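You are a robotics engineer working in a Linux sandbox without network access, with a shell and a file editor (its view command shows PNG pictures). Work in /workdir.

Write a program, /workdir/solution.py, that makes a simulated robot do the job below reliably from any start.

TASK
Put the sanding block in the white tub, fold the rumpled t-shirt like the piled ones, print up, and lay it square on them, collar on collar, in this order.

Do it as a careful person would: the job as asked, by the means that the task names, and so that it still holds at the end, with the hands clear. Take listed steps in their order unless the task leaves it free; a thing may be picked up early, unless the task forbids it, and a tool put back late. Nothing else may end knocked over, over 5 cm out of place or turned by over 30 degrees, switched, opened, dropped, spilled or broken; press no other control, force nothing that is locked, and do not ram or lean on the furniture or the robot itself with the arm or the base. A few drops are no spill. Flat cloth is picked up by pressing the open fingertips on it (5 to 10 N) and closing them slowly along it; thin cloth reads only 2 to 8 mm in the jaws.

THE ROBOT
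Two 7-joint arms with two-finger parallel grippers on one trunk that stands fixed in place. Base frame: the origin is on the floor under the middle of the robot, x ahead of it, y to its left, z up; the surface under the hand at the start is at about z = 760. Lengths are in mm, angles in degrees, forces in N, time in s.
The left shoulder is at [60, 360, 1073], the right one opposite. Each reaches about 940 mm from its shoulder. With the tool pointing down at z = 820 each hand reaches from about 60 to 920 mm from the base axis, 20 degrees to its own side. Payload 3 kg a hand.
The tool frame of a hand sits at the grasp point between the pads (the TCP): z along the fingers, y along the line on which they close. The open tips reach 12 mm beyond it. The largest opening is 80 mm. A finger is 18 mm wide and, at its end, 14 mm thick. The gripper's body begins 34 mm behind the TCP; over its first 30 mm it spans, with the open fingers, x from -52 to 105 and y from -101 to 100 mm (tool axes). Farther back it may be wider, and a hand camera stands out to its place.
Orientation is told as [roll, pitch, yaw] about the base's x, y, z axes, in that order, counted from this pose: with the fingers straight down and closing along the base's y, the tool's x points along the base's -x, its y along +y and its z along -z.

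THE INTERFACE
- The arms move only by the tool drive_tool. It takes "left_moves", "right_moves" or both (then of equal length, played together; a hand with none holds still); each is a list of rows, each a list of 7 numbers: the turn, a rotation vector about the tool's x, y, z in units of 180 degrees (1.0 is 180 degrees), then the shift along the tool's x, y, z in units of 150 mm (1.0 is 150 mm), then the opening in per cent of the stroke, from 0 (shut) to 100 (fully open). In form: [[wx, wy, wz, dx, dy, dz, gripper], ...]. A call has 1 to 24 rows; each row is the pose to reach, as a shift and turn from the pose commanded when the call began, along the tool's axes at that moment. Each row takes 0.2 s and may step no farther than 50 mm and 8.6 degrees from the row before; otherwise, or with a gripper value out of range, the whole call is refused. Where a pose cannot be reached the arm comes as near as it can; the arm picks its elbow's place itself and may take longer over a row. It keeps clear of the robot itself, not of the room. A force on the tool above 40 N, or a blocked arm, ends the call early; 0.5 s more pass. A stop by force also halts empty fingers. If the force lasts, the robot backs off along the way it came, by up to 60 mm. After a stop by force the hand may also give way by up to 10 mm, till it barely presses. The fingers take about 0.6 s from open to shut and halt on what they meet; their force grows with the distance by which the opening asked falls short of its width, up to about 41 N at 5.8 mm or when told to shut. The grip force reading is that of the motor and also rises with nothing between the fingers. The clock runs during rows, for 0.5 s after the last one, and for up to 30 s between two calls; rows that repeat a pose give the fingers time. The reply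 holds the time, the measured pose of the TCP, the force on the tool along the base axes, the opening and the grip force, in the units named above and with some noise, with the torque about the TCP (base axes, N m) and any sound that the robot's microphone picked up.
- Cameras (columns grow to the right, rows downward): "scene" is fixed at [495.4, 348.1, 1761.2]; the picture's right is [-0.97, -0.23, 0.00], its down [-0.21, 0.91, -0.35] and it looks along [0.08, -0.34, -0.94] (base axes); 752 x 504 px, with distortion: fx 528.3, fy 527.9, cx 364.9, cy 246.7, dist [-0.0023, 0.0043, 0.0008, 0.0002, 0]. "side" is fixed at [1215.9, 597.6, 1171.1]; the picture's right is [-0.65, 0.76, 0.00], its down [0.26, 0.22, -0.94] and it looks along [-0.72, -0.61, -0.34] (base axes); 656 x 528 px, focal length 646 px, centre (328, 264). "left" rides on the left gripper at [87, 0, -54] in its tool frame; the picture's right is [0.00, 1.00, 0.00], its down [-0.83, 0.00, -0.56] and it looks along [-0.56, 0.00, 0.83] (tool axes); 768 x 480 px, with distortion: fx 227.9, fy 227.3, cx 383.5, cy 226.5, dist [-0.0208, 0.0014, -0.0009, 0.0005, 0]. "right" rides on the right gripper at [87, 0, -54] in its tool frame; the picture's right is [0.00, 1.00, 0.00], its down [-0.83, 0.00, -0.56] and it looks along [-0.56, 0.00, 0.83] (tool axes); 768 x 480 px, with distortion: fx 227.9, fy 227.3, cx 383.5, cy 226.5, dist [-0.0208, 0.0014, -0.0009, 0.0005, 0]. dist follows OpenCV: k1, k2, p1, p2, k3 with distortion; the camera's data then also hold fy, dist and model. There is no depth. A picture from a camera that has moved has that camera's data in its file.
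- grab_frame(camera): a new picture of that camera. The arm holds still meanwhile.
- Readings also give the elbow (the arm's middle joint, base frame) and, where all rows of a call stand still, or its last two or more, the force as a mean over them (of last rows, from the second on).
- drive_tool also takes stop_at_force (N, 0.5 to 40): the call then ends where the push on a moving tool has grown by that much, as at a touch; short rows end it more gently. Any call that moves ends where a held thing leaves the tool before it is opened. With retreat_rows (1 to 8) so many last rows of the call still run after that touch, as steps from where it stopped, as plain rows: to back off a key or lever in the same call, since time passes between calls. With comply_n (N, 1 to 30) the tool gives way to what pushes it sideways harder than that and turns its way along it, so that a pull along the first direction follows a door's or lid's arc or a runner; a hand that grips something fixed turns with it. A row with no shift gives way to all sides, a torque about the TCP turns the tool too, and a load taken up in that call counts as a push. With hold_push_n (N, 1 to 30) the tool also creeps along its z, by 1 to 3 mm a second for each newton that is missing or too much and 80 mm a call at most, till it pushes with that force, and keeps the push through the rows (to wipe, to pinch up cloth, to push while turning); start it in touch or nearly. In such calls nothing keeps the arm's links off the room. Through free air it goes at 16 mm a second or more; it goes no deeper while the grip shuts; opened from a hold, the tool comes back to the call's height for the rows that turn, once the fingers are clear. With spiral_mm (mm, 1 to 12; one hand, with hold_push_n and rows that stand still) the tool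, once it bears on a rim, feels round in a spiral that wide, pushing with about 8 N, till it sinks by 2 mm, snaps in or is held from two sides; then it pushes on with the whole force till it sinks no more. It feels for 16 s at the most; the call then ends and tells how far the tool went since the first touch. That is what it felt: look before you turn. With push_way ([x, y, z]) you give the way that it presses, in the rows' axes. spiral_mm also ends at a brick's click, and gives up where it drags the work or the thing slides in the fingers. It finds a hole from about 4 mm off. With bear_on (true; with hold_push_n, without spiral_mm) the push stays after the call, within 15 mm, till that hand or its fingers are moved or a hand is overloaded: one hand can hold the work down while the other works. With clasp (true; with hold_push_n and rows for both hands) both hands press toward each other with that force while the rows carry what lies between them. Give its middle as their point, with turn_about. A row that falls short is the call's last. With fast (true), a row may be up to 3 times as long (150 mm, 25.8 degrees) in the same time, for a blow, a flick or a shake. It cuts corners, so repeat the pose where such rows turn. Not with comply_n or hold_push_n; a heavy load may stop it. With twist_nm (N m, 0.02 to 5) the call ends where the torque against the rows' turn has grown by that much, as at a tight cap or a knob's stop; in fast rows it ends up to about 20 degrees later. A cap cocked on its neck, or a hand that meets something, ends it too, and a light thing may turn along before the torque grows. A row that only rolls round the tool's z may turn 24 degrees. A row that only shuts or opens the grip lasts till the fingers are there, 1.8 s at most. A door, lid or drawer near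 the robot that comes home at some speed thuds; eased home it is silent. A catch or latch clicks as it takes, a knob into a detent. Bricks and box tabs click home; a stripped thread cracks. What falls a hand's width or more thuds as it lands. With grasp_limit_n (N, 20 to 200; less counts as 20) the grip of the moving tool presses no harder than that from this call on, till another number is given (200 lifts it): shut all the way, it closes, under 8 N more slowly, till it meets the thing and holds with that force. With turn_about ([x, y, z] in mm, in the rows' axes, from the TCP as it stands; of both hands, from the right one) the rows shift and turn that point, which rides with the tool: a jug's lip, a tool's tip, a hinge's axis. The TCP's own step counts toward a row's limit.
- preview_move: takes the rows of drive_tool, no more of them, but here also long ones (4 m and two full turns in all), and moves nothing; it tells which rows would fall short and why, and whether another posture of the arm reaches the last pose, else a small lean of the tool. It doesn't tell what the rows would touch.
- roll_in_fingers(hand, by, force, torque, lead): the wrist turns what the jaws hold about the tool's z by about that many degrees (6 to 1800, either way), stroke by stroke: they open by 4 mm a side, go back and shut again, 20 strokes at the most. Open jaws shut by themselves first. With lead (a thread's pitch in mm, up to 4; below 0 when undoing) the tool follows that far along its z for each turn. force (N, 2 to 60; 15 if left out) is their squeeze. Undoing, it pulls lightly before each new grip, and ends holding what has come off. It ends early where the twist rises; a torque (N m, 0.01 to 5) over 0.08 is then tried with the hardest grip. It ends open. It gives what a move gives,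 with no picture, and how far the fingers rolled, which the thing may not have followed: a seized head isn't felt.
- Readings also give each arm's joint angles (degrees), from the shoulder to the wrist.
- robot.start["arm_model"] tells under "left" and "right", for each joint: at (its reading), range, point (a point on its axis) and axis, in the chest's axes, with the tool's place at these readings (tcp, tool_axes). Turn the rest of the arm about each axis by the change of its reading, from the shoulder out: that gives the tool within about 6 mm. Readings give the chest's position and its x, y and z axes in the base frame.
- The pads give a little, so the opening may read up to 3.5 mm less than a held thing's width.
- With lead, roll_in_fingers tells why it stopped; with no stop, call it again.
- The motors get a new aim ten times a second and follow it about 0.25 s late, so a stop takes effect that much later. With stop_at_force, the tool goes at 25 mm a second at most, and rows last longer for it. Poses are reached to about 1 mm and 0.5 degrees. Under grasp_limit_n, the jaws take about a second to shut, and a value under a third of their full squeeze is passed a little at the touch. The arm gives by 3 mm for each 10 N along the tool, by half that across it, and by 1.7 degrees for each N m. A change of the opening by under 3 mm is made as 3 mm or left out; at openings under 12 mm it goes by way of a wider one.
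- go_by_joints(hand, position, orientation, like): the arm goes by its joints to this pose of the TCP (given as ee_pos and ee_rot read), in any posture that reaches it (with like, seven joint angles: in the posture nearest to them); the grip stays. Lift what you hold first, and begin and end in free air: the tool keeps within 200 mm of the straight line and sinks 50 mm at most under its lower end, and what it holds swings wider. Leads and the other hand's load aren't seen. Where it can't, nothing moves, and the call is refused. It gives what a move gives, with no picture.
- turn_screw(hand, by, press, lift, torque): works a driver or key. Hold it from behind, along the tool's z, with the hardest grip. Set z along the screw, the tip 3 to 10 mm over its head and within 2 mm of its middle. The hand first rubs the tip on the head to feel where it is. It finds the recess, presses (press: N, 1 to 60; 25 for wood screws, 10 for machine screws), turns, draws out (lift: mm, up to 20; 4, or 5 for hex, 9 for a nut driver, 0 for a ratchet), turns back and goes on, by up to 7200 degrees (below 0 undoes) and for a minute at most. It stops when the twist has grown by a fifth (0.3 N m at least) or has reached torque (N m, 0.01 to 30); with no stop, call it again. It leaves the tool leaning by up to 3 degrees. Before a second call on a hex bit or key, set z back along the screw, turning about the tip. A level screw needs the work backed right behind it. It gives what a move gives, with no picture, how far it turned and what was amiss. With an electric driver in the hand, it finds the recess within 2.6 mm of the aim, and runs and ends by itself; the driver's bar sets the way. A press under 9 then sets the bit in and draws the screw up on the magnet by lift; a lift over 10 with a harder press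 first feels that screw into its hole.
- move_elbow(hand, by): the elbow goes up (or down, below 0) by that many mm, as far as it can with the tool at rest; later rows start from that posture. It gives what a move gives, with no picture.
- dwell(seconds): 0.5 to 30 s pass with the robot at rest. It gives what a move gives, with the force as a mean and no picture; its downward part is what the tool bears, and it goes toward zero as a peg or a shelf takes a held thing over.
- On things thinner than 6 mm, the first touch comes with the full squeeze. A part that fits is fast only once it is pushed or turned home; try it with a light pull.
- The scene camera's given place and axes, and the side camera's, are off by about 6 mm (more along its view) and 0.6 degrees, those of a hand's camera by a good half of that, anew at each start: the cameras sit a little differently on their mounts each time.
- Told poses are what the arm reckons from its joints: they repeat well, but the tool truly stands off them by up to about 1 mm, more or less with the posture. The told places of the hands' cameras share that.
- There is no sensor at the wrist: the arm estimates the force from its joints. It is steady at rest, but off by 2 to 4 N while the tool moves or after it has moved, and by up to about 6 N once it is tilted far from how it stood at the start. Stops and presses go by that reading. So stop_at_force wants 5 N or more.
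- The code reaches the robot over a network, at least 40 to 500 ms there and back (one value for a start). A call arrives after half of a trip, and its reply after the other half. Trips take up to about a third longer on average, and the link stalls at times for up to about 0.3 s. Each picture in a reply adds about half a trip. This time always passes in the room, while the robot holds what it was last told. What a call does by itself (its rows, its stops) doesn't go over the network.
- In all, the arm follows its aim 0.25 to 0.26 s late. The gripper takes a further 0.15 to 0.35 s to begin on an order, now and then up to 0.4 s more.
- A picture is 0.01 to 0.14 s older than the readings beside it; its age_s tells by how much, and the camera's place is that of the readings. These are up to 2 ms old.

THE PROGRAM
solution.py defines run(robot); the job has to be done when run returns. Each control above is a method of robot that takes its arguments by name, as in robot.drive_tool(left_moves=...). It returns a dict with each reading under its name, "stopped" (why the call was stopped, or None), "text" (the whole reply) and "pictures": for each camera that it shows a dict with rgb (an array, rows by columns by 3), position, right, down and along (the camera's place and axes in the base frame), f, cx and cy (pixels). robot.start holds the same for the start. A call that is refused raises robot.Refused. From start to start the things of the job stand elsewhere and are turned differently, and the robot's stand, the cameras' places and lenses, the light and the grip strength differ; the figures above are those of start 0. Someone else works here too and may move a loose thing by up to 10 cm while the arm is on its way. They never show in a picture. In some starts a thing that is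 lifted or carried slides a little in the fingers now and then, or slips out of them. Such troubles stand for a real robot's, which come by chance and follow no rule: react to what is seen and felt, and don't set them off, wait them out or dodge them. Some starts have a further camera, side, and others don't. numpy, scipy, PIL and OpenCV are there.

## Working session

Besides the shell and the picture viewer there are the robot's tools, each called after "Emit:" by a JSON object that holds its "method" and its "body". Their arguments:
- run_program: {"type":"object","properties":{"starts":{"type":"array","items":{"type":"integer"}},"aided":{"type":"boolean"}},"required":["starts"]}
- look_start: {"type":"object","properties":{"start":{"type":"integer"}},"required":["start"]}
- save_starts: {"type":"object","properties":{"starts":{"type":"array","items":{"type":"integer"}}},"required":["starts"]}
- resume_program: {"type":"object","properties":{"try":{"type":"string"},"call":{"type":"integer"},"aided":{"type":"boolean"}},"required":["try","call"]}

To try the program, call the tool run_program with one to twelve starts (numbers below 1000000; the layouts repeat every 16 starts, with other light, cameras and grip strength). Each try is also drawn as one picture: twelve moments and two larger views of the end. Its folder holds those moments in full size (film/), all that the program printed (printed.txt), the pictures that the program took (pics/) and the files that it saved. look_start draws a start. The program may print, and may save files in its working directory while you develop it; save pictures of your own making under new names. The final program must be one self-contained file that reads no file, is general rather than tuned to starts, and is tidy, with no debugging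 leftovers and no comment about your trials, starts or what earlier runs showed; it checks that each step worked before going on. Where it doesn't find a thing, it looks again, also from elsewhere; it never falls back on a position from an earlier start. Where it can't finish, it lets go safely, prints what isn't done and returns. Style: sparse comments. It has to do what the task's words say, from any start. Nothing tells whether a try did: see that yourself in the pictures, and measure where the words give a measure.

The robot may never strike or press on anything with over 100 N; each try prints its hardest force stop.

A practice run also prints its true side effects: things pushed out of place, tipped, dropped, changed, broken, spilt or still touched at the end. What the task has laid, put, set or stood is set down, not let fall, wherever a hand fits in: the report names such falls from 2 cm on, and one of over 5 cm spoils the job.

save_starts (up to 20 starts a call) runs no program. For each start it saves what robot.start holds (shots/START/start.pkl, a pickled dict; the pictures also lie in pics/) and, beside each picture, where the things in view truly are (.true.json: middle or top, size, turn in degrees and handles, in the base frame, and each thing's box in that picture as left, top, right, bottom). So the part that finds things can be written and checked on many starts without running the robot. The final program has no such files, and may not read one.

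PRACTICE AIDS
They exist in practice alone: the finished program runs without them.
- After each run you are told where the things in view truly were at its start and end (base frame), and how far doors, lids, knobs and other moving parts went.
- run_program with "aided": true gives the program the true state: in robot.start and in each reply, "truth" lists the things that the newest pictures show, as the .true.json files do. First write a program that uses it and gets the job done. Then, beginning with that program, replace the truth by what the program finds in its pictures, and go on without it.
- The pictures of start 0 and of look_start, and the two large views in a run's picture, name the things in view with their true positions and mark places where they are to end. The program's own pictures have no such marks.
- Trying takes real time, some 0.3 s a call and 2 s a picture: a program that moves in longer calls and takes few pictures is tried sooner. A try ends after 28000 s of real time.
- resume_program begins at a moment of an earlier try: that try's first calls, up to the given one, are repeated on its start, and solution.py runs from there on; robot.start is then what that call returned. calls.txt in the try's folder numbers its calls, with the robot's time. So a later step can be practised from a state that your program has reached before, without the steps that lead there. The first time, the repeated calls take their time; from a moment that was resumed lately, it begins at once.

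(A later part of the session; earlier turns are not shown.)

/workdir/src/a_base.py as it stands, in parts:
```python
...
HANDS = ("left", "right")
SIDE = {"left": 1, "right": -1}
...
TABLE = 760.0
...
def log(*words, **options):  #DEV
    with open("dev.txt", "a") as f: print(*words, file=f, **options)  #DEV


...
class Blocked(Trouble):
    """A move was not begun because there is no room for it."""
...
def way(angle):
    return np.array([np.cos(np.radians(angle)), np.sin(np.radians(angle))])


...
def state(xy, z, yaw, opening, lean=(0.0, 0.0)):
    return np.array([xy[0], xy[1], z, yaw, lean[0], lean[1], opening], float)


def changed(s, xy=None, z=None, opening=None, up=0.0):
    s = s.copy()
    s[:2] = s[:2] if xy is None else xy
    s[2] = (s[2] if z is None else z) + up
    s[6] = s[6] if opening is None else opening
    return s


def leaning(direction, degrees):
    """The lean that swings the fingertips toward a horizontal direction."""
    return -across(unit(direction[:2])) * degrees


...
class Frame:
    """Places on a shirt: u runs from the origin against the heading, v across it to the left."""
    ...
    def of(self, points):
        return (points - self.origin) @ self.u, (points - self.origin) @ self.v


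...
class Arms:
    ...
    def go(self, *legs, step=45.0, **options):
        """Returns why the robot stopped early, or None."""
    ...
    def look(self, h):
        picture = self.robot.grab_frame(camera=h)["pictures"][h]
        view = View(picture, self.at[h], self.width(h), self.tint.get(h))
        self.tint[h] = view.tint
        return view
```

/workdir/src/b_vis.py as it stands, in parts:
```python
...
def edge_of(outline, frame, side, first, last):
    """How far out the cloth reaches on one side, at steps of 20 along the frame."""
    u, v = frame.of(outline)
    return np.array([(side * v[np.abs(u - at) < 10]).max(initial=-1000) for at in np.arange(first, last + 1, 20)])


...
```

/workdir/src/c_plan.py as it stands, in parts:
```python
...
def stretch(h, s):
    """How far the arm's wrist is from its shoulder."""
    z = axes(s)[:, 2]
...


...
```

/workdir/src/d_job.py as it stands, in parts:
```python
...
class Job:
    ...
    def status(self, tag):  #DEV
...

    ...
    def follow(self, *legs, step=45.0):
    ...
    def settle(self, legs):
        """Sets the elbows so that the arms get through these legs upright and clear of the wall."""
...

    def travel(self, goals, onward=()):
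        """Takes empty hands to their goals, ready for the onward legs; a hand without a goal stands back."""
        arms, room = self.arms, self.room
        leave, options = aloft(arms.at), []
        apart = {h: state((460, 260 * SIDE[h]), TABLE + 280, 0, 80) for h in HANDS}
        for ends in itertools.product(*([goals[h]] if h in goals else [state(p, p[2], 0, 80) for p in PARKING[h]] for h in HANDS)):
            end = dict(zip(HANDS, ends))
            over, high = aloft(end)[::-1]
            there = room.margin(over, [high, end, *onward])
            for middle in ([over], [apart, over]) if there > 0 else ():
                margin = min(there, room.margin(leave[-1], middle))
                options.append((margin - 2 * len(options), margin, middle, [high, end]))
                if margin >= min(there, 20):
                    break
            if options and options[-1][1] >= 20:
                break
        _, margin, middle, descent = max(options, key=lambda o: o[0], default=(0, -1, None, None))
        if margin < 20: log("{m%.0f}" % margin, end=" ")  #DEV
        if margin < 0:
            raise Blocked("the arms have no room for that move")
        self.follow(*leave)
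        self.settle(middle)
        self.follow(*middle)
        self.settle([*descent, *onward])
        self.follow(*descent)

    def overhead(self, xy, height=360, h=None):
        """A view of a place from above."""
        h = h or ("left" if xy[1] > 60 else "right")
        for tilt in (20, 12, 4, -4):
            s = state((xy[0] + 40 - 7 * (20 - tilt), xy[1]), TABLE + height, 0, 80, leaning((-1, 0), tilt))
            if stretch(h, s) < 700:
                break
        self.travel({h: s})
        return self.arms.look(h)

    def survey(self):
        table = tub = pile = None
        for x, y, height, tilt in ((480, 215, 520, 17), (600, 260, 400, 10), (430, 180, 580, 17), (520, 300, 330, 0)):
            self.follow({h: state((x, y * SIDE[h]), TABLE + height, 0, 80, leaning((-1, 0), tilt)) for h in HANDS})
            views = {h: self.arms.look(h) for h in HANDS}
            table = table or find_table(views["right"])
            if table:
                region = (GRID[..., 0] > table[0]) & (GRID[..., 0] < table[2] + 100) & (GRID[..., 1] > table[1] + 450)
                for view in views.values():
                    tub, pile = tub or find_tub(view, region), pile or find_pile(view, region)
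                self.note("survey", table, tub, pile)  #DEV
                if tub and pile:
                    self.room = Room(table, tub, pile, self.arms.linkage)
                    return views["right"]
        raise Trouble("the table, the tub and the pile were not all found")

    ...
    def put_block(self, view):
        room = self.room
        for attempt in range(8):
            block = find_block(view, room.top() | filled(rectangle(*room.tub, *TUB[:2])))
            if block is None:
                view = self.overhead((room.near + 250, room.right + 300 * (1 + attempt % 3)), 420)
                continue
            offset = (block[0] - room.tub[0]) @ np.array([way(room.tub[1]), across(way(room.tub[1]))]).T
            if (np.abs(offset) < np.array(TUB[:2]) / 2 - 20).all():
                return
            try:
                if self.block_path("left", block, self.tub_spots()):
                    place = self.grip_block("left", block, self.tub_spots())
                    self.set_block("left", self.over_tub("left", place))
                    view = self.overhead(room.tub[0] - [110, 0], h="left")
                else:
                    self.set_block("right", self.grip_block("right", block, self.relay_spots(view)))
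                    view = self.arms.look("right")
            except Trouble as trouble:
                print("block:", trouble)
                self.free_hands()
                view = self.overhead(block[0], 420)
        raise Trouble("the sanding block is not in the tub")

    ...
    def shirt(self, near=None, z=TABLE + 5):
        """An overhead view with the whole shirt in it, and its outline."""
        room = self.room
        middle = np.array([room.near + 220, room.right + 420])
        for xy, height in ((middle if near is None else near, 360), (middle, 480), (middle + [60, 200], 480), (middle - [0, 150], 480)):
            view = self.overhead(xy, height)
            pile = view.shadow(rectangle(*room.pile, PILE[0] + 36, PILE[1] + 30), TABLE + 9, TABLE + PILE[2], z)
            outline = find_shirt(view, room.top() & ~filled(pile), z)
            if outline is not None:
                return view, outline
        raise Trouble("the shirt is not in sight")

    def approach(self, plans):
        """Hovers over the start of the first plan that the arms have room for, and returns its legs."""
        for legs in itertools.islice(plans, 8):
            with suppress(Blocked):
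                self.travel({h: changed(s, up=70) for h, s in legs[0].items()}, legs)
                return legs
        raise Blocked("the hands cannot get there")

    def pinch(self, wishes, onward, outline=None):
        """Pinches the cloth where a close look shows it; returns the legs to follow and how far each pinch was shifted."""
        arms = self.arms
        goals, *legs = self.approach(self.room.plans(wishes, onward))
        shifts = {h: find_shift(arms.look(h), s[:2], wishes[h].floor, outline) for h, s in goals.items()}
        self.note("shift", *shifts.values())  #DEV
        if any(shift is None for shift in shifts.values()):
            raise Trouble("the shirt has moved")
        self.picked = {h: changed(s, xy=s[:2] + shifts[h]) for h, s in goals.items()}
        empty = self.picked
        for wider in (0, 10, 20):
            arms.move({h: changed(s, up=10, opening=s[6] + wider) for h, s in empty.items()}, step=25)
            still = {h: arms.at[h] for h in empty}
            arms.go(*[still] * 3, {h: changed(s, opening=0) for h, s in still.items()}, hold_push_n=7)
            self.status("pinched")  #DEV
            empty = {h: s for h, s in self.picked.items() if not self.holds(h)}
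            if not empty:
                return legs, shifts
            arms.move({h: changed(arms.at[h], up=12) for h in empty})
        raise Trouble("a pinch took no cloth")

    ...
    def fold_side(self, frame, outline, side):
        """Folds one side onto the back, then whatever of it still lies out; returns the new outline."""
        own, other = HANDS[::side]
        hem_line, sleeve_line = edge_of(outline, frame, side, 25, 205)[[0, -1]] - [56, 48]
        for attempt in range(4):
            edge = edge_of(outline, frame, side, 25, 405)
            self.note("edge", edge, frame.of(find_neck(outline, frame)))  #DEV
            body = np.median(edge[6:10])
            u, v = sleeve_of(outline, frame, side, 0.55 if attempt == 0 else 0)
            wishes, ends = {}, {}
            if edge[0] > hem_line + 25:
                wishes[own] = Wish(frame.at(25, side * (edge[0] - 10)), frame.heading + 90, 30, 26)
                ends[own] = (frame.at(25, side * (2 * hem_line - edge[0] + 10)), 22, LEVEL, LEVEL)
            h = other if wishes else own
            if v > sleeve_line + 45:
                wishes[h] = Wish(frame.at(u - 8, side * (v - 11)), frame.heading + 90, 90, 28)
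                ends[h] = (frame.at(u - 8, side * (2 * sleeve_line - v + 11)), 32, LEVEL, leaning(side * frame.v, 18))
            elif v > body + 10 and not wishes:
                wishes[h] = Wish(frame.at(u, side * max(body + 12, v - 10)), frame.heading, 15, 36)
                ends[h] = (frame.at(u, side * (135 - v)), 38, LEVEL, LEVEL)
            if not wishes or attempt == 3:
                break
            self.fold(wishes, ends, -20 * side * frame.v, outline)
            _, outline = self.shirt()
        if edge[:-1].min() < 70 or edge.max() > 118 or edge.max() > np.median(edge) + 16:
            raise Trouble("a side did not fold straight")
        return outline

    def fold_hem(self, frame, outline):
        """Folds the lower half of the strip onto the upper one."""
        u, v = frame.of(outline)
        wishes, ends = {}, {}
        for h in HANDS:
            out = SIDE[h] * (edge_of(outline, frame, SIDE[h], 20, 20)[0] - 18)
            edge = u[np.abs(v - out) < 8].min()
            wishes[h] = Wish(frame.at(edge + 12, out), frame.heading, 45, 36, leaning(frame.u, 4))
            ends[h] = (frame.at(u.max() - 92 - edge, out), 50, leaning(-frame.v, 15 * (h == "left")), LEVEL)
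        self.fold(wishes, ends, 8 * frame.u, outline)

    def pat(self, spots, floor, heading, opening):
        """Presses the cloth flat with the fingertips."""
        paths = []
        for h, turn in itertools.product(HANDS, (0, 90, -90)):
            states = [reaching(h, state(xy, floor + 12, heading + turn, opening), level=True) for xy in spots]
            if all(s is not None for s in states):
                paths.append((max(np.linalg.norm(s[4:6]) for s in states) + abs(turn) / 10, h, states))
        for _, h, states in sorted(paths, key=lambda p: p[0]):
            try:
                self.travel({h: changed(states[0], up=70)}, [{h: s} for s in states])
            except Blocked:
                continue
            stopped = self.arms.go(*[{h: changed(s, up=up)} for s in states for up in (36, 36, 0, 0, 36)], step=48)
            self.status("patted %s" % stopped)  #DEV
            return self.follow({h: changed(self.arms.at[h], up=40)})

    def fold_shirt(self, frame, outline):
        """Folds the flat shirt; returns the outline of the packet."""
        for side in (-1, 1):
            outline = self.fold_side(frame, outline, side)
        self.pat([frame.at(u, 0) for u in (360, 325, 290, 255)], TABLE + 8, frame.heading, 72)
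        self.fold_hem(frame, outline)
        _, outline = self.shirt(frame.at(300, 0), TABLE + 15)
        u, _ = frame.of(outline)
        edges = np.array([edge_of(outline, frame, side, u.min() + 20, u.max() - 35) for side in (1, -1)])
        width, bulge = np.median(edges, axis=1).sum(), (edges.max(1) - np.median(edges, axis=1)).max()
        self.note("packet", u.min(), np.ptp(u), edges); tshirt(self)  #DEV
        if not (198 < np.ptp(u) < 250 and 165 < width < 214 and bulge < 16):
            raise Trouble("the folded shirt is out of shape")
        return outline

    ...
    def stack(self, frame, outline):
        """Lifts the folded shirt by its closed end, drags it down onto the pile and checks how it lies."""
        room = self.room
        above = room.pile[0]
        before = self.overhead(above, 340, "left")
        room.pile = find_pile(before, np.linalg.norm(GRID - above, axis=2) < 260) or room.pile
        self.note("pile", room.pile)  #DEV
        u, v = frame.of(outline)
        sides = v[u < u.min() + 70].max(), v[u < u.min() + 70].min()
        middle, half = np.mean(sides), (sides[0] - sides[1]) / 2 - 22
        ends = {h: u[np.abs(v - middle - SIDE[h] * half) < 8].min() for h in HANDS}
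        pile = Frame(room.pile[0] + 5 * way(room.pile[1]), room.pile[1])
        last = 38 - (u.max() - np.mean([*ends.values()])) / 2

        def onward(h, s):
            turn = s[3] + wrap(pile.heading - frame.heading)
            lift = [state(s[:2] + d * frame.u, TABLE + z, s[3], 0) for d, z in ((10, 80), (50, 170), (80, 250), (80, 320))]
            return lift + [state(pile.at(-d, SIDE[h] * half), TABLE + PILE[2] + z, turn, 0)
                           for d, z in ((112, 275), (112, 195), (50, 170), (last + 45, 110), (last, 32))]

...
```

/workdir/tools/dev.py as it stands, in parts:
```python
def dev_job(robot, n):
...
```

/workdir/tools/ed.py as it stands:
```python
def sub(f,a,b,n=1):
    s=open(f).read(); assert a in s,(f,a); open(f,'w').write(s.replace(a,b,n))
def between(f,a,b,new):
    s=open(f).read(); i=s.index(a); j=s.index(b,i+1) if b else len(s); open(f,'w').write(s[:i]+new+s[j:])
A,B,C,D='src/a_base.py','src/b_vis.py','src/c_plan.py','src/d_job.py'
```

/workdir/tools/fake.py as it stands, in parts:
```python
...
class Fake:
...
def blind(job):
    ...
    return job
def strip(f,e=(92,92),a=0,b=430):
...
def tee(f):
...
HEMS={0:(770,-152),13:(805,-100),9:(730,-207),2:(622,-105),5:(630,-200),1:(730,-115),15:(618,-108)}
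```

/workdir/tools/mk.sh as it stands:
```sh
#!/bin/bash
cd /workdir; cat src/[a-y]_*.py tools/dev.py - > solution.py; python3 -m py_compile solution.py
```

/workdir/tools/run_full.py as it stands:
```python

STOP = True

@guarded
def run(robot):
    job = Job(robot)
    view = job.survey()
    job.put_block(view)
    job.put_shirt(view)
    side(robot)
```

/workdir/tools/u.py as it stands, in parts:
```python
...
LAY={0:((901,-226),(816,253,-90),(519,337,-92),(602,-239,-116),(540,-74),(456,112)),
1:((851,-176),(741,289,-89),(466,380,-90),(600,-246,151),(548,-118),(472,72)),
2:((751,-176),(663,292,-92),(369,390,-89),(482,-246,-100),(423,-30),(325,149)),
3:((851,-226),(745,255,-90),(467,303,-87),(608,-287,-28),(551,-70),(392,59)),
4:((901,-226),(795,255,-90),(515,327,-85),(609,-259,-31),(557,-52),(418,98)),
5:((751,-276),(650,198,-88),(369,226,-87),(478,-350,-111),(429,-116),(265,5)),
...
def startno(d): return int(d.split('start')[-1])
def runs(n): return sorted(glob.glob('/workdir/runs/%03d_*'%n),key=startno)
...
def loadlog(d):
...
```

```bash
cd /workdir; cat runs/039_start13/dev.txt | cut -c1-200; python3 tools/sd.py 39 13 600 -60 880 260 1.4
```

```text
strip [[-15,47,773],[-3,-16,776],[300,-35,779],[289,17,774],[408,2,757]] 798.0
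{r -10>0} [174] patted None l[541,-112,816,3,0,0] w71.4
[183] patted stopped in row 5 (right hand): the force on the tool passed its limit at 40 N (the readings are from after the stop); the commanded pose is now the measured one r[773,-14,778,93,2,0] w13.
[192] patted stopped in row 5 (right hand): the force on the tool passed its limit at 40 N (the readings are from after the stop); the commanded pose is now the measured one r[780,-181,776,93,0,0] w13
pressed [[-15,47,773],[-4,-17,774],[297,-28,775],[289,15,774],[408,2,757]] 793.0
w0.06 w0.04 [204] shift [4, 8] [6, -6]
[212] pinched l[798,-21,778,-58,-16,-6] w8.4 r[802,-168,776,93,0,4] w8.4
[218] folded l[462,-34,810,-57,-15,-1] w3.0 r[474,-184,810,93,0,-1] w4.2
packet [[333,51,801],[378,-27,774],[290,-28,775],[284,11,770],[402,2,762]] 815.0
[229] pile [[553, 385], 3]
w0.05 w0.03 [235] shift [8, 2] [4, -6]
[243] pinched l[591,-30,781,-87,-1,5] w8.0 r[596,-180,779,93,0,5] w6.8
lift 837 [[330,50,800],[366,-32,778],[282,-28,777],[277,12,772],[393,1,762]] 848.0
lift 930 [[334,59,767],[317,-29,768],[272,-27,833],[268,15,831],[339,2,762]] 942.0
lift 1010 [[325,90,822],[315,-36,834],[298,-28,906],[299,14,904],[293,2,790]] 1022.0
lift 1080 [[321,91,892],[311,-37,903],[296,-28,976],[297,14,973],[285,2,860]] 1092.0
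lift 1087 [[124,581,897],[115,466,918],[104,470,990],[117,495,978],[51,491,883]] 1107.0
[260] laid l[483,453,842,-87,0,0] w7.2 r[491,310,844,93,1,-1] w6.5
{l 102>0} [288] patted None l[586,432,869,3,0,0] w29.3
match 0.97 [293] on pile [-16, 6, 3] [126, 111]
TRUE {'corners':[[682,315,818],[648,489,823],[442,470,819],[463,291,824]],'top_z':843,'own_corners':[[624,485,811],[613,357,814],[566,360,827],[574,394,825]],'neck':[677,395,812]}
```

```bash
cd /workdir; cat > /tmp/fl.py <<'EOF'
exec(open('/workdir/tools/u.py').read())
for d in runs(35)+runs(37):
    txt=open(d+'/dev.txt').read(); L=loadlog(d)
    E=[(float(t),eval(e)) for t,e in re.findall(r'\[(\d+)\] edge (\[.*?\])',txt)]
    m=re.findall(r'lay_out (\[\[.*?\]\]) (-?\d+) False',txt)
    if len(E)<4 or not m: continue
    hem=np.array(eval(m[-1][0]),float); f=Frame(hem.mean(0),float(m[-1][1]))
    def at(t):
        for n,kw,r in L:
            if r.get('time',0)>=t-0.6:
                for T in r.get('truth',[]):
                    if T['name']=='yellow t-shirt': return np.array(f.of(np.array(T['own_corners'])[:2,:2]))[1].round()
    print(d[-11:],'flat',at(E[0][0]),'strip',at(E[-1][0]),'edges',[[e[0],e[9],e[17]] for t,e in E])
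EOF
python3 /tmp/fl.py
```

```text
/037_start1 flat [ 158. -149.] strip [ 20. -28.] edges [[153, 164, 185], [97, 104, 99], [151, 159, 189], [85, 90, 91]]
/037_start2 flat [ 150. -142.] strip [ 18. -56.] edges [[152, 157, 188], [98, 101, 92], [148, 157, 186], [76, 97, 96]]
/037_start6 flat [ 151. -146.] strip [ 33. -49.] edges [[158, 164, 185], [97, 102, 103], [142, 150, 164], [87, 88, 84]]
/037_start9 flat [ 158. -142.] strip [ 32. -19.] edges [[152, 155, 168], [98, 103, 96], [142, 151, 165], [80, 85, 83]]
037_start12 flat [ 157. -145.] strip [ 18. -44.] edges [[158, 159, 182], [102, 99, 92], [142, 151, 176], [80, 83, 86]]
037_start13 flat [ 146. -151.] strip [ 47. -16.] edges [[144, 148, 165], [88, 90, 85], [155, 159, 160], [94, 97, 96]]
```

```bash
cd /workdir; python3 - <<'EOF'
exec(open('tools/u.py').read())
D_=[]
for n in (33,35,37):
  for d in runs(n):
    m=re.findall(r'\] pile (\[\[.*)',open(d+'/dev.txt').read())
    if m: p=eval(m[-1]); t=LAY[startno(d)%16][2]; D_.append([p[0][0]-t[0],p[0][1]-t[1],p[1]-t[2]-90])
print(np.array(D_).T)
exec(open('tools/ed.py').read())
sub(D,'[[0, -1]] - [56, 48]','[[0, -1]] - [64, 42]')
sub(D,'''    def travel(self, goals, onward=()):
        """Takes empty hands to their goals, ready for the onward legs; a hand without a goal stands back."""''','''    def travel(self, goals, onward=(), least=0):
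        """Takes empty hands to their goals, ready for the onward legs; a hand without a goal stands back."""''')
sub(D,'''        if margin < 0:
            raise Blocked("the arms have no room for that move")
        self.follow(*leave)
        self.settle(middle)
        self.follow(*middle)
        self.settle([*descent, *onward])
        self.follow(*descent)
''','''        if margin < least:
            raise Blocked("the arms have no room for that move")
        try:
            self.follow(*leave)
            self.settle(middle)
            self.follow(*middle)
            self.settle([*descent, *onward])
            self.follow(*descent)
        except Trouble as trouble:
            log("BLOCKED", trouble)  #DEV
            raise Blocked(trouble) from None

    def approach(self, plans, up=70):
        """Hovers over the start of the first plan that the arms have room for, and returns its legs."""
        early, late = itertools.tee(plans)
        for least, tried in ((10, itertools.islice(early, 4)), (0, itertools.islice(late, 8))):
            for legs in tried:
                with suppress(Blocked):
                    self.travel({h: changed(s, up=up) for h, s in legs[0].items()}, legs, least)
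                    return legs
        raise Blocked("the hands cannot get there")
''')
between(D,'''    def approach(self, plans):''','''    def pinch(self''','')
between(D,'''    def overhead(self''','''    def survey(self''','''    def overhead(self, xy, height=360, hands=HANDS):
        """A view of a place from above."""
        def pose(h):
            poses = [state((xy[0] + 40 - 7 * (20 - tilt), xy[1]), TABLE + height, 0, 80, leaning((-1, 0), tilt)) for tilt in (20, 12, 4, -4)]
            return next((s for s in poses if stretch(h, s) < 700), poses[-1])

        (h,) = self.approach(([{h: pose(h)}] for h in hands[::1 if xy[1] > 60 else -1]), up=0)[0]
        return self.arms.look(h)

''')
sub(D,'h="left")','hands=["left"])')
sub(D,'self.overhead(above, 340, "left")','self.overhead(above, 340, ["left"])',2)
between(D,'''        for _, h, states in sorted(paths''','''    def fold_shirt''','''        with suppress(Blocked):
            legs = self.approach([{h: s} for s in states] for _, h, states in sorted(paths, key=lambda p: p[0]))
            stopped = self.arms.go(*[{h: changed(s, up=up)} for leg in legs for h, s in leg.items() for up in (36, 36, 0, 0, 36)], step=48)
            self.status("patted %s" % stopped)  #DEV
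            self.follow({h: changed(self.arms.at[h], up=40) for h in legs[0]})

''')
sub(D,'''np.linalg.norm(s[4:6]) for s in states) + abs(turn) / 10, h, states))''','''np.linalg.norm(s[4:6]) - SIDE[h] * s[1] / 30 for s in states) + abs(turn) / 10, h, states))''')
sub(D,'''            view = self.overhead(xy, height)
            pile =''','''            try:
                view = self.overhead(xy, height)
            except Blocked:
                continue
            pile =''')
EOF
cat /tmp/f.py | head -30
```

```text
exec(open('/workdir/tools/fake.py').read())
for n in (0,2,5,9,13,15):
    print('==',n)
    job=blind(dev_job(Fake(n),n)); f=Frame(np.array(HEMS[n],float),1); T=tee(f)
    note=job.note; job.note=lambda *w: None if w[0]=='edge' else note(*w)
    for side in (-1,1):
        bump=np.vstack([strip(f),[f.at(u,side*(125-abs(u-310))) for u in range(280,340)]])
        seq=iter([bump,strip(f)]); job.shirt=lambda *a:(job.overhead(f.at(200,0)) if 0 else None,next(seq))
        try: job.fold_side(f,T,side)
        except Trouble as e: print('TROUBLE',e)
    try: job.fold_hem(f,strip(f))
    except Trouble as e: print('TROUBLE',e)Traceback (most recent call last):
  File "<stdin>", line 5, in <module>
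FileNotFoundError: [Errno 2] No such file or directory: '/workdir/runs/033_start0/dev.txt'
```

```bash
cd /workdir; python3 - <<'EOF'
exec(open('tools/u.py').read())
D_=[]
for n in (35,37):
  for d in runs(n):
    m=re.findall(r'\] pile (\[\[.*)',open(d+'/dev.txt').read())
    if m: p=eval(m[-1]); t=LAY[startno(d)%16][2]; D_.append([p[0][0]-t[0],p[0][1]-t[1],p[1]-t[2]-90])
print(np.array(D_).T)
exec(open('tools/ed.py').read())
sub(D,'[[0, -1]] - [56, 48]','[[0, -1]] - [64, 42]')
sub(D,'''    def travel(self, goals, onward=()):''','''    def travel(self, goals, onward=(), least=0):''')
between(D,'''    def approach(self, plans):''','''    def pinch(self''','')
sub(D,'''        if margin < 0:
            raise Blocked("the arms have no room for that move")
        self.follow(*leave)
        self.settle(middle)
        self.follow(*middle)
        self.settle([*descent, *onward])
        self.follow(*descent)
''','''        if margin < least:
            raise Blocked("the arms have no room for that move")
        try:
            self.follow(*leave)
            self.settle(middle)
            self.follow(*middle)
            self.settle([*descent, *onward])
            self.follow(*descent)
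        except Trouble as trouble:
            log("BLOCKED", trouble)  #DEV
            raise Blocked(trouble) from None

    def approach(self, plans, up=70):
        """Hovers over the start of the first plan that the arms have room for, and returns its legs."""
        early, late = itertools.tee(plans)
        for least, tried in ((10, itertools.islice(early, 4)), (0, itertools.islice(late, 8))):
            for legs in tried:
                with suppress(Blocked):
                    self.travel({h: changed(s, up=up) for h, s in legs[0].items()}, legs, least)
                    return legs
        raise Blocked("the hands cannot get there")
''')
between(D,'''    def overhead(self''','''    def survey(self''','''    def overhead(self, xy, height=360, hands=HANDS):
        """A view of a place from above."""
        def pose(h):
            poses = [state((xy[0] + 40 - 7 * (20 - tilt), xy[1]), TABLE + height, 0, 80, leaning((-1, 0), tilt)) for tilt in (20, 12, 4, -4)]
            return next((s for s in poses if stretch(h, s) < 700), poses[-1])

        (h,) = self.approach(([{h: pose(h)}] for h in hands[::1 if xy[1] > 60 else -1]), up=0)[0]
        return self.arms.look(h)

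''')
sub(D,'h="left")','hands=["left"])')
sub(D,'self.overhead(above, 340, "left")','self.overhead(above, 340, ["left"])',2)
between(D,'''        for _, h, states in sorted(paths''','''    def fold_shirt''','''        with suppress(Blocked):
            legs = self.approach([{h: s} for s in states] for _, h, states in sorted(paths, key=lambda p: p[0]))
            stopped = self.arms.go(*[{h: changed(s, up=up)} for leg in legs for h, s in leg.items() for up in (36, 36, 0, 0, 36)], step=48)
            self.status("patted %s" % stopped)  #DEV
            self.follow({h: changed(self.arms.at[h], up=40) for h in legs[0]})

''')
sub(D,'''np.linalg.norm(s[4:6]) for s in states) + abs(turn) / 10, h, states))''','''np.linalg.norm(s[4:6]) - SIDE[h] * s[1] / 30 for s in states) + abs(turn) / 10, h, states))''')
sub(D,'''            view = self.overhead(xy, height)
            pile =''','''            try:
                view = self.overhead(xy, height)
            except Blocked:
                continue
            pile =''')
EOF
tools/mk.sh < tools/run_full.py; cat > /tmp/f2.py <<'EOF'
exec(open('/workdir/tools/fake.py').read())
for n in (0,5,13,15):
    print('==',n)
    job=blind(dev_job(Fake(n),n)); f=Frame(np.array(HEMS[n],float),1); T=tee(f); job.arms.look=lambda h:h
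    note=job.note; job.note=lambda *w: None if w[0]=='edge' else note(*w)
    print(job.overhead(f.at(200,0)))
    job.pat([f.at(u, 0) for u in (360, 325, 290, 255)], TABLE + 8, 1, 72)
    job.fold_hem(f,strip(f)); print(job.overhead(f.at(300,0)), job.overhead(job.room.pile[0],340,["left"]))
EOF
python3 /tmp/f2.py
```

```text
[[ -6  -4  -5 -10 -10  -4  -5  -6 -14]
 [  2   0   0  -2   3   0   2  -4   4]
 [ -1  -2  -2   0   0  -2  -2   0  -1]]
== 0
right
[11] patted None r[515,-156,816,1,0,0] w72.0
{r 25>0} [20] 0.4s l[757,-78,772,-59,-14,-4] w3.0 r[759,-226,772,91,0,4] w3.0
[26] folded l[431,-84,810,-59,-15,0] w3.0 r[433,-232,810,91,0,0] w3.0
right left
== 5
right
[12] patted None r[375,-204,816,1,0,0] w72.0
{r 43>0} [22] 0.8s l[617,-126,772,-44,0,4] w3.0 r[619,-274,772,91,12,4] w3.0
[28] folded l[291,-132,810,-44,-15,0] w3.0 r[293,-280,810,91,0,18] w3.0
right left
== 13
right
[10] patted None r[550,-104,816,1,0,0] w72.0
[19] 0.4s l[792,-26,772,-44,-11,-8] w3.0 r[794,-174,772,91,0,4] w3.0
[25] folded l[466,-32,810,-44,-15,0] w3.0 r[468,-180,810,91,0,0] w3.0
right left
== 15
right
[10] patted None r[363,-112,816,1,0,0] w72.0
{r 64>0} [20] 0.5s l[605,-34,772,-89,0,4] w3.0 r[607,-182,772,91,0,4] w3.0
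[26] folded l[279,-40,810,-89,-15,0] w3.0 r[281,-188,810,91,0,10] w3.0
{l 43>0} right left
```

```bash
cd /workdir; python3 - <<'EOF'
exec(open('tools/ed.py').read())
sub(D,'pile = Frame(room.pile[0] + 5 * way(room.pile[1]), room.pile[1])','pile = Frame(Frame(*room.pile).at(-6, -3), room.pile[1] - 1)')
sub(D,'out = SIDE[h] * (edge_of(outline, frame, SIDE[h], 20, 20)[0] - 18)','out = SIDE[h] * max(66, edge_of(outline, frame, SIDE[h], 20, 20)[0] - 18)')
EOF
tools/mk.sh < tools/run_full.py; sed -i 's/job.fold_hem(f,strip(f));/job.fold_hem(f,strip(f,(80,80)));/' /tmp/f2.py; python3 /tmp/f2.py | grep -v "^right\|patted"
```

```text
== 0
{r 25>0} [20] 0.4s l[757,-86,772,-59,-15,-5] w3.0 r[759,-218,772,91,0,4] w3.0
[26] folded l[431,-92,810,-59,-15,0] w3.0 r[433,-224,810,91,0,0] w3.0
== 5
{m9} {r 43>0} [22] 1.2s l[617,-134,772,-74,-12,1] w3.0 r[619,-266,772,91,0,4] w3.0
[28] folded l[291,-140,810,-74,-15,0] w3.0 r[293,-272,810,91,0,16] w3.0
== 13
[19] 0.9s l[792,-34,772,-59,-17,-6] w3.0 r[794,-166,772,91,0,4] w3.0
[25] folded l[466,-40,810,-59,-15,0] w3.0 r[468,-172,810,91,0,0] w3.0
== 15
{r 64>0} [20] 0.5s l[605,-42,772,-89,0,4] w3.0 r[607,-174,772,91,0,4] w3.0
[26] folded l[279,-48,810,-89,-15,0] w3.0 r[281,-180,810,91,0,8] w3.0
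{l 42>0} right left
```

Emit:
{"method": "run_program", "body": {"starts": [32,35,36,37,39,40], "aided": true}}

```text
start 32: the program ran to its end; ended at 165 s after 79 calls; force stops 0; side effects: none; picture: runs/040_start32/film.png
truly, at the start (base frame, mm): sanding block middle [602.0, -239.0, 774.0], turned -116.0 degrees; shirt tub top [816.0, 253.0, 764.0], turned -89.0 degrees; yellow t-shirt middle [502.0, 30.0, 792.0], its own corners (two of the hem, then the upper outer ends) [[423.0, 34.0, 761.0], [496.0, 34.0, 761.0], [540.0, -74.0, 761.0], [456.0, 112.0, 761.0]], the middle of its top edge [583.0, -2.0, 765.0], 20% lying open; folded yellow t-shirt middle [519.0, 337.0, 800.0], turned -92.0 degrees; folded yellow t-shirt middle [518.0, 326.0, 779.0], turned -94.0 degrees; shirt pile board middle [518.0, 332.0, 764.0], turned -93.0 degrees; drying box door middle [901.0, -226.0, 887.0], turned to 0.0 degrees (shut 0.0, open 110.0); white tub middle [816.0, 253.0, 800.0], turned -89.0 degrees
truly, at the end (base frame, mm): sanding block middle [844.0, 252.0, 778.0], turned -1.0 degrees; shirt tub top [816.0, 253.0, 764.0], turned -89.0 degrees; yellow t-shirt middle [539.0, -130.0, 768.0], its own corners (two of the hem, then the upper outer ends) [[769.0, -8.0, 767.0], [743.0, -168.0, 771.0], [443.0, -171.0, 779.0], [451.0, 0.0, 761.0]], the middle of its top edge [346.0, -177.0, 762.0], 67% lying open; folded yellow t-shirt middle [519.0, 337.0, 800.0], turned -92.0 degrees; folded yellow t-shirt middle [518.0, 326.0, 779.0], turned -94.0 degrees; drying box door middle [901.0, -226.0, 887.0], turned to 0.0 degrees (shut 0.0, open 110.0); shirt pile board middle [518.0, 332.0, 764.0], turned -93.0 degrees
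truly, parts that move: drying box door turns from 0 (shut) to 110 (open) degrees: 0 at the start, 0 to 0 on the way, 0 at the end; drying box knob turns from -35 (shut) to 35 (open) degrees: -35 at the start, -35 to -35 on the way, -35 at the end; press screw turns from 0 (shut) to 1620 (open) degrees: 0 at the start, 0 to 0 on the way, 0 at the end; kitchen scale tare button slides from 0 (shut) to 2 (open) mm: -0 at the start, -0 to -0 on the way, -0 at the end; press ram slides from 0 (shut) to 36 (open) mm: 0 at the start, 0 to 0 on the way, 0 at the end; press plate slides from 0 (shut) to 14 (open) mm: -0 at the start, -0 to -0 on the way, -0 at the end
shirt: a side did not fold straight
FAILED Trouble('a side did not fold straight')

start 35: the program ran to its end; ended at 201 s after 102 calls; force stops 0; side effects: none; picture: runs/040_start35/film.png
truly, at the start (base frame, mm): sanding block middle [608.0, -287.0, 774.0], turned -28.0 degrees; shirt tub top [745.0, 255.0, 764.0], turned -90.0 degrees; yellow t-shirt middle [471.0, 6.0, 792.0], its own corners (two of the hem, then the upper outer ends) [[398.0, -26.0, 761.0], [463.0, 7.0, 761.0], [551.0, -70.0, 761.0], [392.0, 59.0, 761.0]], the middle of its top edge [557.0, 14.0, 765.0], 20% lying open; folded yellow t-shirt middle [467.0, 304.0, 800.0], turned -87.0 degrees; folded yellow t-shirt middle [467.0, 296.0, 779.0], turned -90.0 degrees; drying box door middle [851.0, -226.0, 887.0], turned to 0.0 degrees (shut 0.0, open 110.0); shirt pile board middle [466.0, 298.0, 764.0], turned -88.0 degrees; white tub middle [745.0, 255.0, 800.0], turned -90.0 degrees; drying box knob middle [844.0, -404.0, 840.0], turned to -35.0 degrees (shut -35.0, open 35.0); drying box plug middle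 [770.0, -598.0, 920.0], turned -180.0 degrees
truly, at the end (base frame, mm): sanding block middle [776.0, 256.0, 778.0], turned 0.0 degrees; shirt tub top [745.0, 255.0, 764.0], turned -90.0 degrees; yellow t-shirt middle [496.0, -128.0, 767.0], its own corners (two of the hem, then the upper outer ends) [[720.0, -3.0, 766.0], [709.0, -150.0, 781.0], [415.0, -176.0, 792.0], [410.0, 10.0, 761.0]], the middle of its top edge [304.0, -162.0, 762.0], 68% lying open; folded yellow t-shirt middle [467.0, 304.0, 800.0], turned -87.0 degrees; folded yellow t-shirt middle [467.0, 296.0, 779.0], turned -90.0 degrees; shirt pile board middle [466.0, 298.0, 764.0], turned -88.0 degrees; drying box door middle [851.0, -226.0, 887.0], turned to 0.0 degrees (shut 0.0, open 110.0)
truly, parts that move: drying box door turns from 0 (shut) to 110 (open) degrees: 0 at the start, 0 to 0 on the way, 0 at the end; drying box knob turns from -35 (shut) to 35 (open) degrees: -35 at the start, -35 to -35 on the way, -35 at the end; press screw turns from 0 (shut) to 1620 (open) degrees: 0 at the start, 0 to 0 on the way, 0 at the end; press ram slides from 0 (shut) to 36 (open) mm: 0 at the start, 0 to 0 on the way, 0 at the end; press plate slides from 0 (shut) to 14 (open) mm: -0 at the start, -0 to -0 on the way, -0 at the end; drying box fan turns from 0 (shut) to 360 (open) degrees: 0 at the start, 0 to 0 on the way, 0 at the end
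block: the block does not stay in reach
shirt: a side did not fold straight
FAILED Trouble('a side did not fold straight')

start 36: the program ran to its end; ended at 228 s after 117 calls; force stops 1, the hardest at 40 N; side effects: none; picture: runs/040_start36/film.png
truly, at the start (base frame, mm): sanding block middle [609.0, -259.0, 774.0], turned -31.0 degrees; shirt tub top [795.0, 255.0, 764.0], turned -90.0 degrees; yellow t-shirt middle [488.0, 35.0, 792.0], its own corners (two of the hem, then the upper outer ends) [[412.0, 14.0, 761.0], [481.0, 37.0, 761.0], [557.0, -52.0, 761.0], [418.0, 98.0, 761.0]], the middle of its top edge [574.0, 30.0, 765.0], 21% lying open; folded yellow t-shirt middle [515.0, 327.0, 800.0], turned -85.0 degrees; folded yellow t-shirt middle [517.0, 321.0, 779.0], turned -88.0 degrees; shirt pile board middle [514.0, 322.0, 764.0], turned -86.0 degrees; white tub middle [795.0, 255.0, 800.0], turned -90.0 degrees; paint cup middle [820.0, 450.0, 790.0], turned -90.0 degrees; drying box door middle [901.0, -226.0, 887.0], turned to 0.0 degrees (shut 0.0, open 110.0)
truly, at the end (base frame, mm): sanding block middle [822.0, 256.0, 778.0], turned -1.0 degrees; shirt tub top [795.0, 255.0, 764.0], turned -90.0 degrees; yellow t-shirt middle [535.0, -130.0, 768.0], its own corners (two of the hem, then the upper outer ends) [[771.0, -12.0, 768.0], [741.0, -159.0, 782.0], [451.0, -188.0, 779.0], [458.0, 33.0, 769.0]], the middle of its top edge [346.0, -170.0, 762.0], 67% lying open; folded yellow t-shirt middle [515.0, 327.0, 800.0], turned -85.0 degrees; folded yellow t-shirt middle [517.0, 321.0, 779.0], turned -88.0 degrees; drying box door middle [901.0, -226.0, 887.0], turned to 0.0 degrees (shut 0.0, open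 110.0); shirt pile board middle [514.0, 322.0, 764.0], turned -86.0 degrees
truly, parts that move: drying box door turns from 0 (shut) to 110 (open) degrees: 0 at the start, 0 to 0 on the way, 0 at the end; drying box knob turns from -35 (shut) to 35 (open) degrees: -35 at the start, -35 to -35 on the way, -35 at the end; press screw turns from 0 (shut) to 1620 (open) degrees: 0 at the start, 0 to 0 on the way, 0 at the end; kitchen scale tare button slides from 0 (shut) to 2 (open) mm: -0 at the start, -0 to -0 on the way, -0 at the end; press ram slides from 0 (shut) to 36 (open) mm: 0 at the start, 0 to 0 on the way, 0 at the end; press plate slides from 0 (shut) to 14 (open) mm: -0 at the start, -0 to -0 on the way, -0 at the end
block: the block does not stay in reach
block: a move was stopped: stopped in row 4 (right hand): the held thing left the tool; the commanded pose is now the measured one
shirt: a side did not fold straight
FAILED Trouble('a side did not fold straight')

start 37: the program ran to its end; ended at 270 s after 115 calls; force stops 0; side effects: none; picture: runs/040_start37/film.png
truly, at the start (base frame, mm): sanding block middle [478.0, -350.0, 774.0], turned -111.0 degrees; shirt tub top [650.0, 198.0, 764.0], turned -88.0 degrees; yellow t-shirt middle [345.0, -44.0, 792.0], its own corners (two of the hem, then the upper outer ends) [[274.0, -79.0, 761.0], [337.0, -43.0, 761.0], [429.0, -116.0, 761.0], [265.0, 5.0, 761.0]], the middle of its top edge [431.0, -32.0, 765.0], 20% lying open; drying box door middle [751.0, -276.0, 887.0], turned to 0.0 degrees (shut 0.0, open 110.0); drying box knob middle [744.0, -454.0, 840.0], turned to -35.0 degrees (shut -35.0, open 35.0); white tub middle [650.0, 198.0, 800.0], turned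 -88.0 degrees; drying box plug middle [670.0, -648.0, 920.0], turned 180.0 degrees; folded yellow t-shirt middle [369.0, 226.0, 800.0], turned -87.0 degrees; drying box cord middle [721.0, -590.0, 791.0]; folded yellow t-shirt middle [370.0, 219.0, 779.0], turned -90.0 degrees; press screw middle [970.0, 119.0, 963.0], turned to 0.0 degrees (shut 0.0, open 1620.0); shirt pile board middle [368.0, 221.0, 764.0], turned -88.0 degrees; paint cup middle [670.0, 400.0, 790.0], turned -90.0 degrees; press ram middle [970.0, 100.0, 861.0], slid to 0.0 (shut 0.0, open 36.0); bead jar lid middle [820.0, 410.0, 847.0], turned -90.0 degrees
truly, at the end (base frame, mm): sanding block middle [679.0, 202.0, 778.0], turned -178.0 degrees; shirt tub top [650.0, 198.0, 764.0], turned -88.0 degrees; yellow t-shirt middle [400.0, -221.0, 768.0], its own corners (two of the hem, then the upper outer ends) [[618.0, -185.0, 776.0], [615.0, -220.0, 776.0], [284.0, -294.0, 774.0], [323.0, -199.0, 767.0]], the middle of its top edge [204.0, -230.0, 762.0], 52% lying open; folded yellow t-shirt middle [369.0, 226.0, 800.0], turned -87.0 degrees; folded yellow t-shirt middle [370.0, 219.0, 779.0], turned -90.0 degrees; drying box door middle [751.0, -276.0, 887.0], turned to 0.0 degrees (shut 0.0, open 110.0); shirt pile board middle [368.0, 221.0, 764.0], turned -88.0 degrees
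truly, parts that move: drying box door turns from 0 (shut) to 110 (open) degrees: 0 at the start, 0 to 0 on the way, 0 at the end; drying box knob turns from -35 (shut) to 35 (open) degrees: -35 at the start, -35 to -35 on the way, -35 at the end; press screw turns from 0 (shut) to 1620 (open) degrees: 0 at the start, 0 to 0 on the way, 0 at the end; press ram slides from 0 (shut) to 36 (open) mm: 0 at the start, 0 to 0 on the way, 0 at the end; kitchen scale tare button slides from 0 (shut) to 2 (open) mm: -0 at the start, -0 to -0 on the way, -0 at the end; press plate slides from 0 (shut) to 14 (open) mm: -0 at the start, -0 to -0 on the way, -0 at the end; drying box fan turns from 0 (shut) to 360 (open) degrees: 0 at the start, 0 to 0 on the way, 0 at the end
shirt: a side did not fold straight
FAILED Trouble('a side did not fold straight')

start 39: the program ran to its end; ended at 632 s after 293 calls; force stops 0; side effects: none; picture: runs/040_start39/film.png
truly, at the start (base frame, mm): sanding block middle [592.0, -284.0, 774.0], turned 146.0 degrees; shirt tub top [745.0, 305.0, 764.0], turned -90.0 degrees; yellow t-shirt middle [475.0, 37.0, 792.0], its own corners (two of the hem, then the upper outer ends) [[397.0, 23.0, 761.0], [468.0, 40.0, 761.0], [535.0, -56.0, 761.0], [412.0, 107.0, 761.0]], the middle of its top edge [561.0, 24.0, 765.0], 20% lying open; drying box door middle [851.0, -176.0, 887.0], turned to 0.0 degrees (shut 0.0, open 110.0); folded yellow t-shirt middle [469.0, 358.0, 800.0], turned -89.0 degrees; folded yellow t-shirt middle [468.0, 350.0, 779.0], turned -91.0 degrees; shirt pile board middle [468.0, 353.0, 764.0], turned -90.0 degrees; drying box knob middle [844.0, -354.0, 840.0], turned to -35.0 degrees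 (shut -35.0, open 35.0); white tub middle [745.0, 305.0, 800.0], turned -90.0 degrees; drying box plug middle [770.0, -548.0, 920.0], turned -180.0 degrees; drying box cord middle [822.0, -490.0, 791.0]
truly, at the end (base frame, mm): sanding block middle [752.0, 309.0, 778.0], turned 2.0 degrees; shirt tub top [745.0, 305.0, 764.0], turned -90.0 degrees; yellow t-shirt middle [520.0, -100.0, 766.0], its own corners (two of the hem, then the upper outer ends) [[730.0, 55.0, 771.0], [715.0, -234.0, 763.0], [408.0, -267.0, 768.0], [430.0, 32.0, 761.0]], the middle of its top edge [342.0, -78.0, 762.0], 84% lying open; drying box door middle [851.0, -176.0, 887.0], turned to 0.0 degrees (shut 0.0, open 110.0); drying box knob middle [844.0, -354.0, 840.0], turned to -35.0 degrees (shut -35.0, open 35.0); white tub middle [745.0, 305.0, 800.0], turned -90.0 degrees; drying box cord middle [822.0, -490.0, 791.0]; drying box plug middle [770.0, -548.0, 920.0], turned -180.0 degrees; press plate middle [1070.0, 200.0, 829.0], slid to -0.0 (shut 0.0, open 14.0); press ram middle [1070.0, 200.0, 861.0], slid to 0.0 (shut 0.0, open 36.0); folded yellow t-shirt middle [469.0, 358.0, 800.0], turned -89.0 degrees; folded yellow t-shirt middle [468.0, 350.0, 779.0], turned -91.0 degrees; shirt pile board middle [468.0, 353.0, 764.0], turned -90.0 degrees; drying box fan middle [1111.0, -165.0, 895.0], turned to 0.0 degrees (shut 0.0, open 360.0); press screw middle [1070.0, 220.0, 963.0], turned to 0.0 degrees (shut 0.0, open 1620.0)
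truly, parts that move: drying box door turns from 0 (shut) to 110 (open) degrees: 0 at the start, 0 to 0 on the way, 0 at the end; drying box knob turns from -35 (shut) to 35 (open) degrees: -35 at the start, -35 to -35 on the way, -35 at the end; press screw turns from 0 (shut) to 1620 (open) degrees: 0 at the start, 0 to 0 on the way, 0 at the end; press ram slides from 0 (shut) to 36 (open) mm: 0 at the start, 0 to 0 on the way, 0 at the end; press plate slides from 0 (shut) to 14 (open) mm: -0 at the start, -0 to -0 on the way, -0 at the end; kitchen scale tare button slides from 0 (shut) to 2 (open) mm: -0 at the start, -0 to -0 on the way, -0 at the end; drying box fan turns from 0 (shut) to 360 (open) degrees: 0 at the start, 0 to 0 on the way, 0 at the end
block: the block does not stay in reach
shirt: the shirt could not be spread out
FAILED Trouble('the shirt could not be spread out')

start 40: the program ran to its end; ended at 191 s after 82 calls; force stops 0; side effects: none; picture: runs/040_start40/film.png
truly, at the start (base frame, mm): sanding block middle [476.0, -308.0, 774.0], turned -125.0 degrees; shirt tub top [654.0, 300.0, 764.0], turned -90.0 degrees; yellow t-shirt middle [415.0, 12.0, 792.0], its own corners (two of the hem, then the upper outer ends) [[345.0, -25.0, 761.0], [407.0, 12.0, 761.0], [501.0, -58.0, 761.0], [333.0, 59.0, 761.0]], the middle of its top edge [500.0, 26.0, 765.0], 20% lying open; folded yellow t-shirt middle [361.0, 336.0, 800.0], turned -89.0 degrees; drying box door middle [751.0, -176.0, 887.0], turned to 0.0 degrees (shut 0.0, open 110.0); folded yellow t-shirt middle [360.0, 328.0, 779.0], turned -92.0 degrees; shirt pile board middle [360.0, 332.0, 764.0], turned -90.0 degrees; white tub middle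 [654.0, 300.0, 800.0], turned -90.0 degrees; drying box knob middle [744.0, -354.0, 840.0], turned to -35.0 degrees (shut -35.0, open 35.0); paint cup middle [670.0, 500.0, 790.0], turned -90.0 degrees; drying box plug middle [670.0, -548.0, 920.0], turned -180.0 degrees; drying box cord middle [722.0, -490.0, 791.0]
truly, at the end (base frame, mm): sanding block middle [673.0, 301.0, 778.0], turned 0.0 degrees; shirt tub top [654.0, 300.0, 764.0], turned -90.0 degrees; yellow t-shirt middle [399.0, -84.0, 768.0], its own corners (two of the hem, then the upper outer ends) [[628.0, 43.0, 769.0], [601.0, -146.0, 774.0], [342.0, -76.0, 782.0], [316.0, 49.0, 761.0]], the middle of its top edge [211.0, -136.0, 762.0], 64% lying open; folded yellow t-shirt middle [361.0, 336.0, 800.0], turned -89.0 degrees; folded yellow t-shirt middle [360.0, 328.0, 779.0], turned -92.0 degrees; shirt pile board middle [360.0, 332.0, 764.0], turned -90.0 degrees; drying box door middle [751.0, -176.0, 887.0], turned to 0.0 degrees (shut 0.0, open 110.0); white tub middle [654.0, 300.0, 800.0], turned -90.0 degrees
truly, parts that move: drying box door turns from 0 (shut) to 110 (open) degrees: 0 at the start, 0 to 0 on the way, 0 at the end; drying box knob turns from -35 (shut) to 35 (open) degrees: -35 at the start, -35 to -35 on the way, -35 at the end; press screw turns from 0 (shut) to 1620 (open) degrees: 0 at the start, 0 to 0 on the way, 0 at the end; press ram slides from 0 (shut) to 36 (open) mm: 0 at the start, 0 to 0 on the way, 0 at the end; press plate slides from 0 (shut) to 14 (open) mm: -0 at the start, -0 to -0 on the way, -0 at the end
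shirt: a side did not fold straight
FAILED Trouble('a side did not fold straight')
```

```bash
cd /workdir; for s in 32 35 36 37 40; do echo == $s; grep "edge\|flat?" runs/040_start$s/dev.txt | tail -5 | sed 's/, /,/g' | cut -c1-200; done; python3 tools/flat.py 40 32,35,36,40 0,1 -25 0.8
```

```text
== 32
hemcost -0.1 flat? len 263 skew -3 body 139..232 sh -1000 [69] lay_out [[709,-281],[686,22]] None False
hemcost -0.3 flat? len 421 skew -0 body 146..156 sh 182 [107] lay_out [[763,-293],[754,-4]] 2 False
[107] edge [145,146,148,151,154,155,155,154,155,155,154,157,170,182,189,189,182,179,157,110] [421,-1]
[140] edge [69,70,71,73,82,89,94,98,101,103,104,105,106,120,125,125,108,105,99,94] [420,-8]
[165] edge [69,72,73,73,74,74,73,78,79,81,80,81,82,82,83,86,86,85,84,84] [419,-11]
== 35
hemcost 0.4 flat? len 309 skew 27 body 75..285 sh -52 [114] lay_out [[649,-334],[680,-38]] None False
hemcost -0.2 flat? len 424 skew -0 body 145..157 sh 184 [150] lay_out [[725,-287],[718,-2]] 2 False
[150] edge [145,148,150,151,153,155,156,157,157,156,157,167,182,190,193,187,187,174,147,97] [424,0]
[172] edge [75,75,74,77,81,82,84,85,86,86,88,87,90,92,93,93,96,98,97,95] [421,-5]
[201] edge [79,79,78,79,81,82,82,83,83,82,80,79,79,76,76,73,68,64,65,65] [422,-2]
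== 36
hemcost 0.3 flat? len 254 skew -3 body 137..235 sh -1000 [144] lay_out [[718,-278],[683,19]] None False
hemcost -0.2 flat? len 425 skew -1 body 145..156 sh 176 [176] lay_out [[767,-293],[766,-4]] 1 False
[176] edge [145,149,150,150,149,149,150,152,153,155,156,162,177,179,180,182,178,173,155,112] [425,0]
[203] edge [75,75,76,80,81,83,84,86,87,87,88,90,91,93,94,96,99,103,103,100] [421,-9]
[228] edge [85,85,84,84,85,87,86,86,86,85,85,84,82,79,77,72,68,65,63,56] [423,-10]
== 37
[168] edge [154,157,157,158,159,160,161,162,163,163,163,178,189,189,189,191,192,187,156,107] [426,0]
{l 46>10} [210] edge [85,88,91,94,95,96,97,98,99,101,101,101,101,103,103,105,106,105,98,93] [425,-4]
[210] edge [150,151,152,153,154,153,154,155,156,157,160,205,207,214,215,198,184,173,144,91] [425,-4]
[245] edge [84,83,83,82,84,87,88,91,92,95,95,96,97,98,101,104,105,106,105,85] [424,-2]
[270] edge [86,89,90,91,92,93,93,92,92,92,91,90,87,85,83,79,74,69,64,59] [427,-4]
== 40
hemcost 0.7 flat? len 249 skew 8 body 135..255 sh -1000 [93] lay_out [[533,-237],[560,62]] None False
hemcost -0.8 flat? len 425 skew -1 body 153..157 sh 185 [135] lay_out [[628,-266],[620,40]] 2 False
[135] edge [156,156,155,154,155,156,155,157,156,155,154,158,180,182,188,192,189,178,153,104] [425,0]
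[165] edge [91,91,91,92,93,94,95,96,97,98,100,101,100,103,110,113,113,106,99,92] [424,-1]
[190] edge [96,96,93,92,91,90,87,83,78,73,68,63,56,45,44,45,47,49,49,48] [420,1]
```

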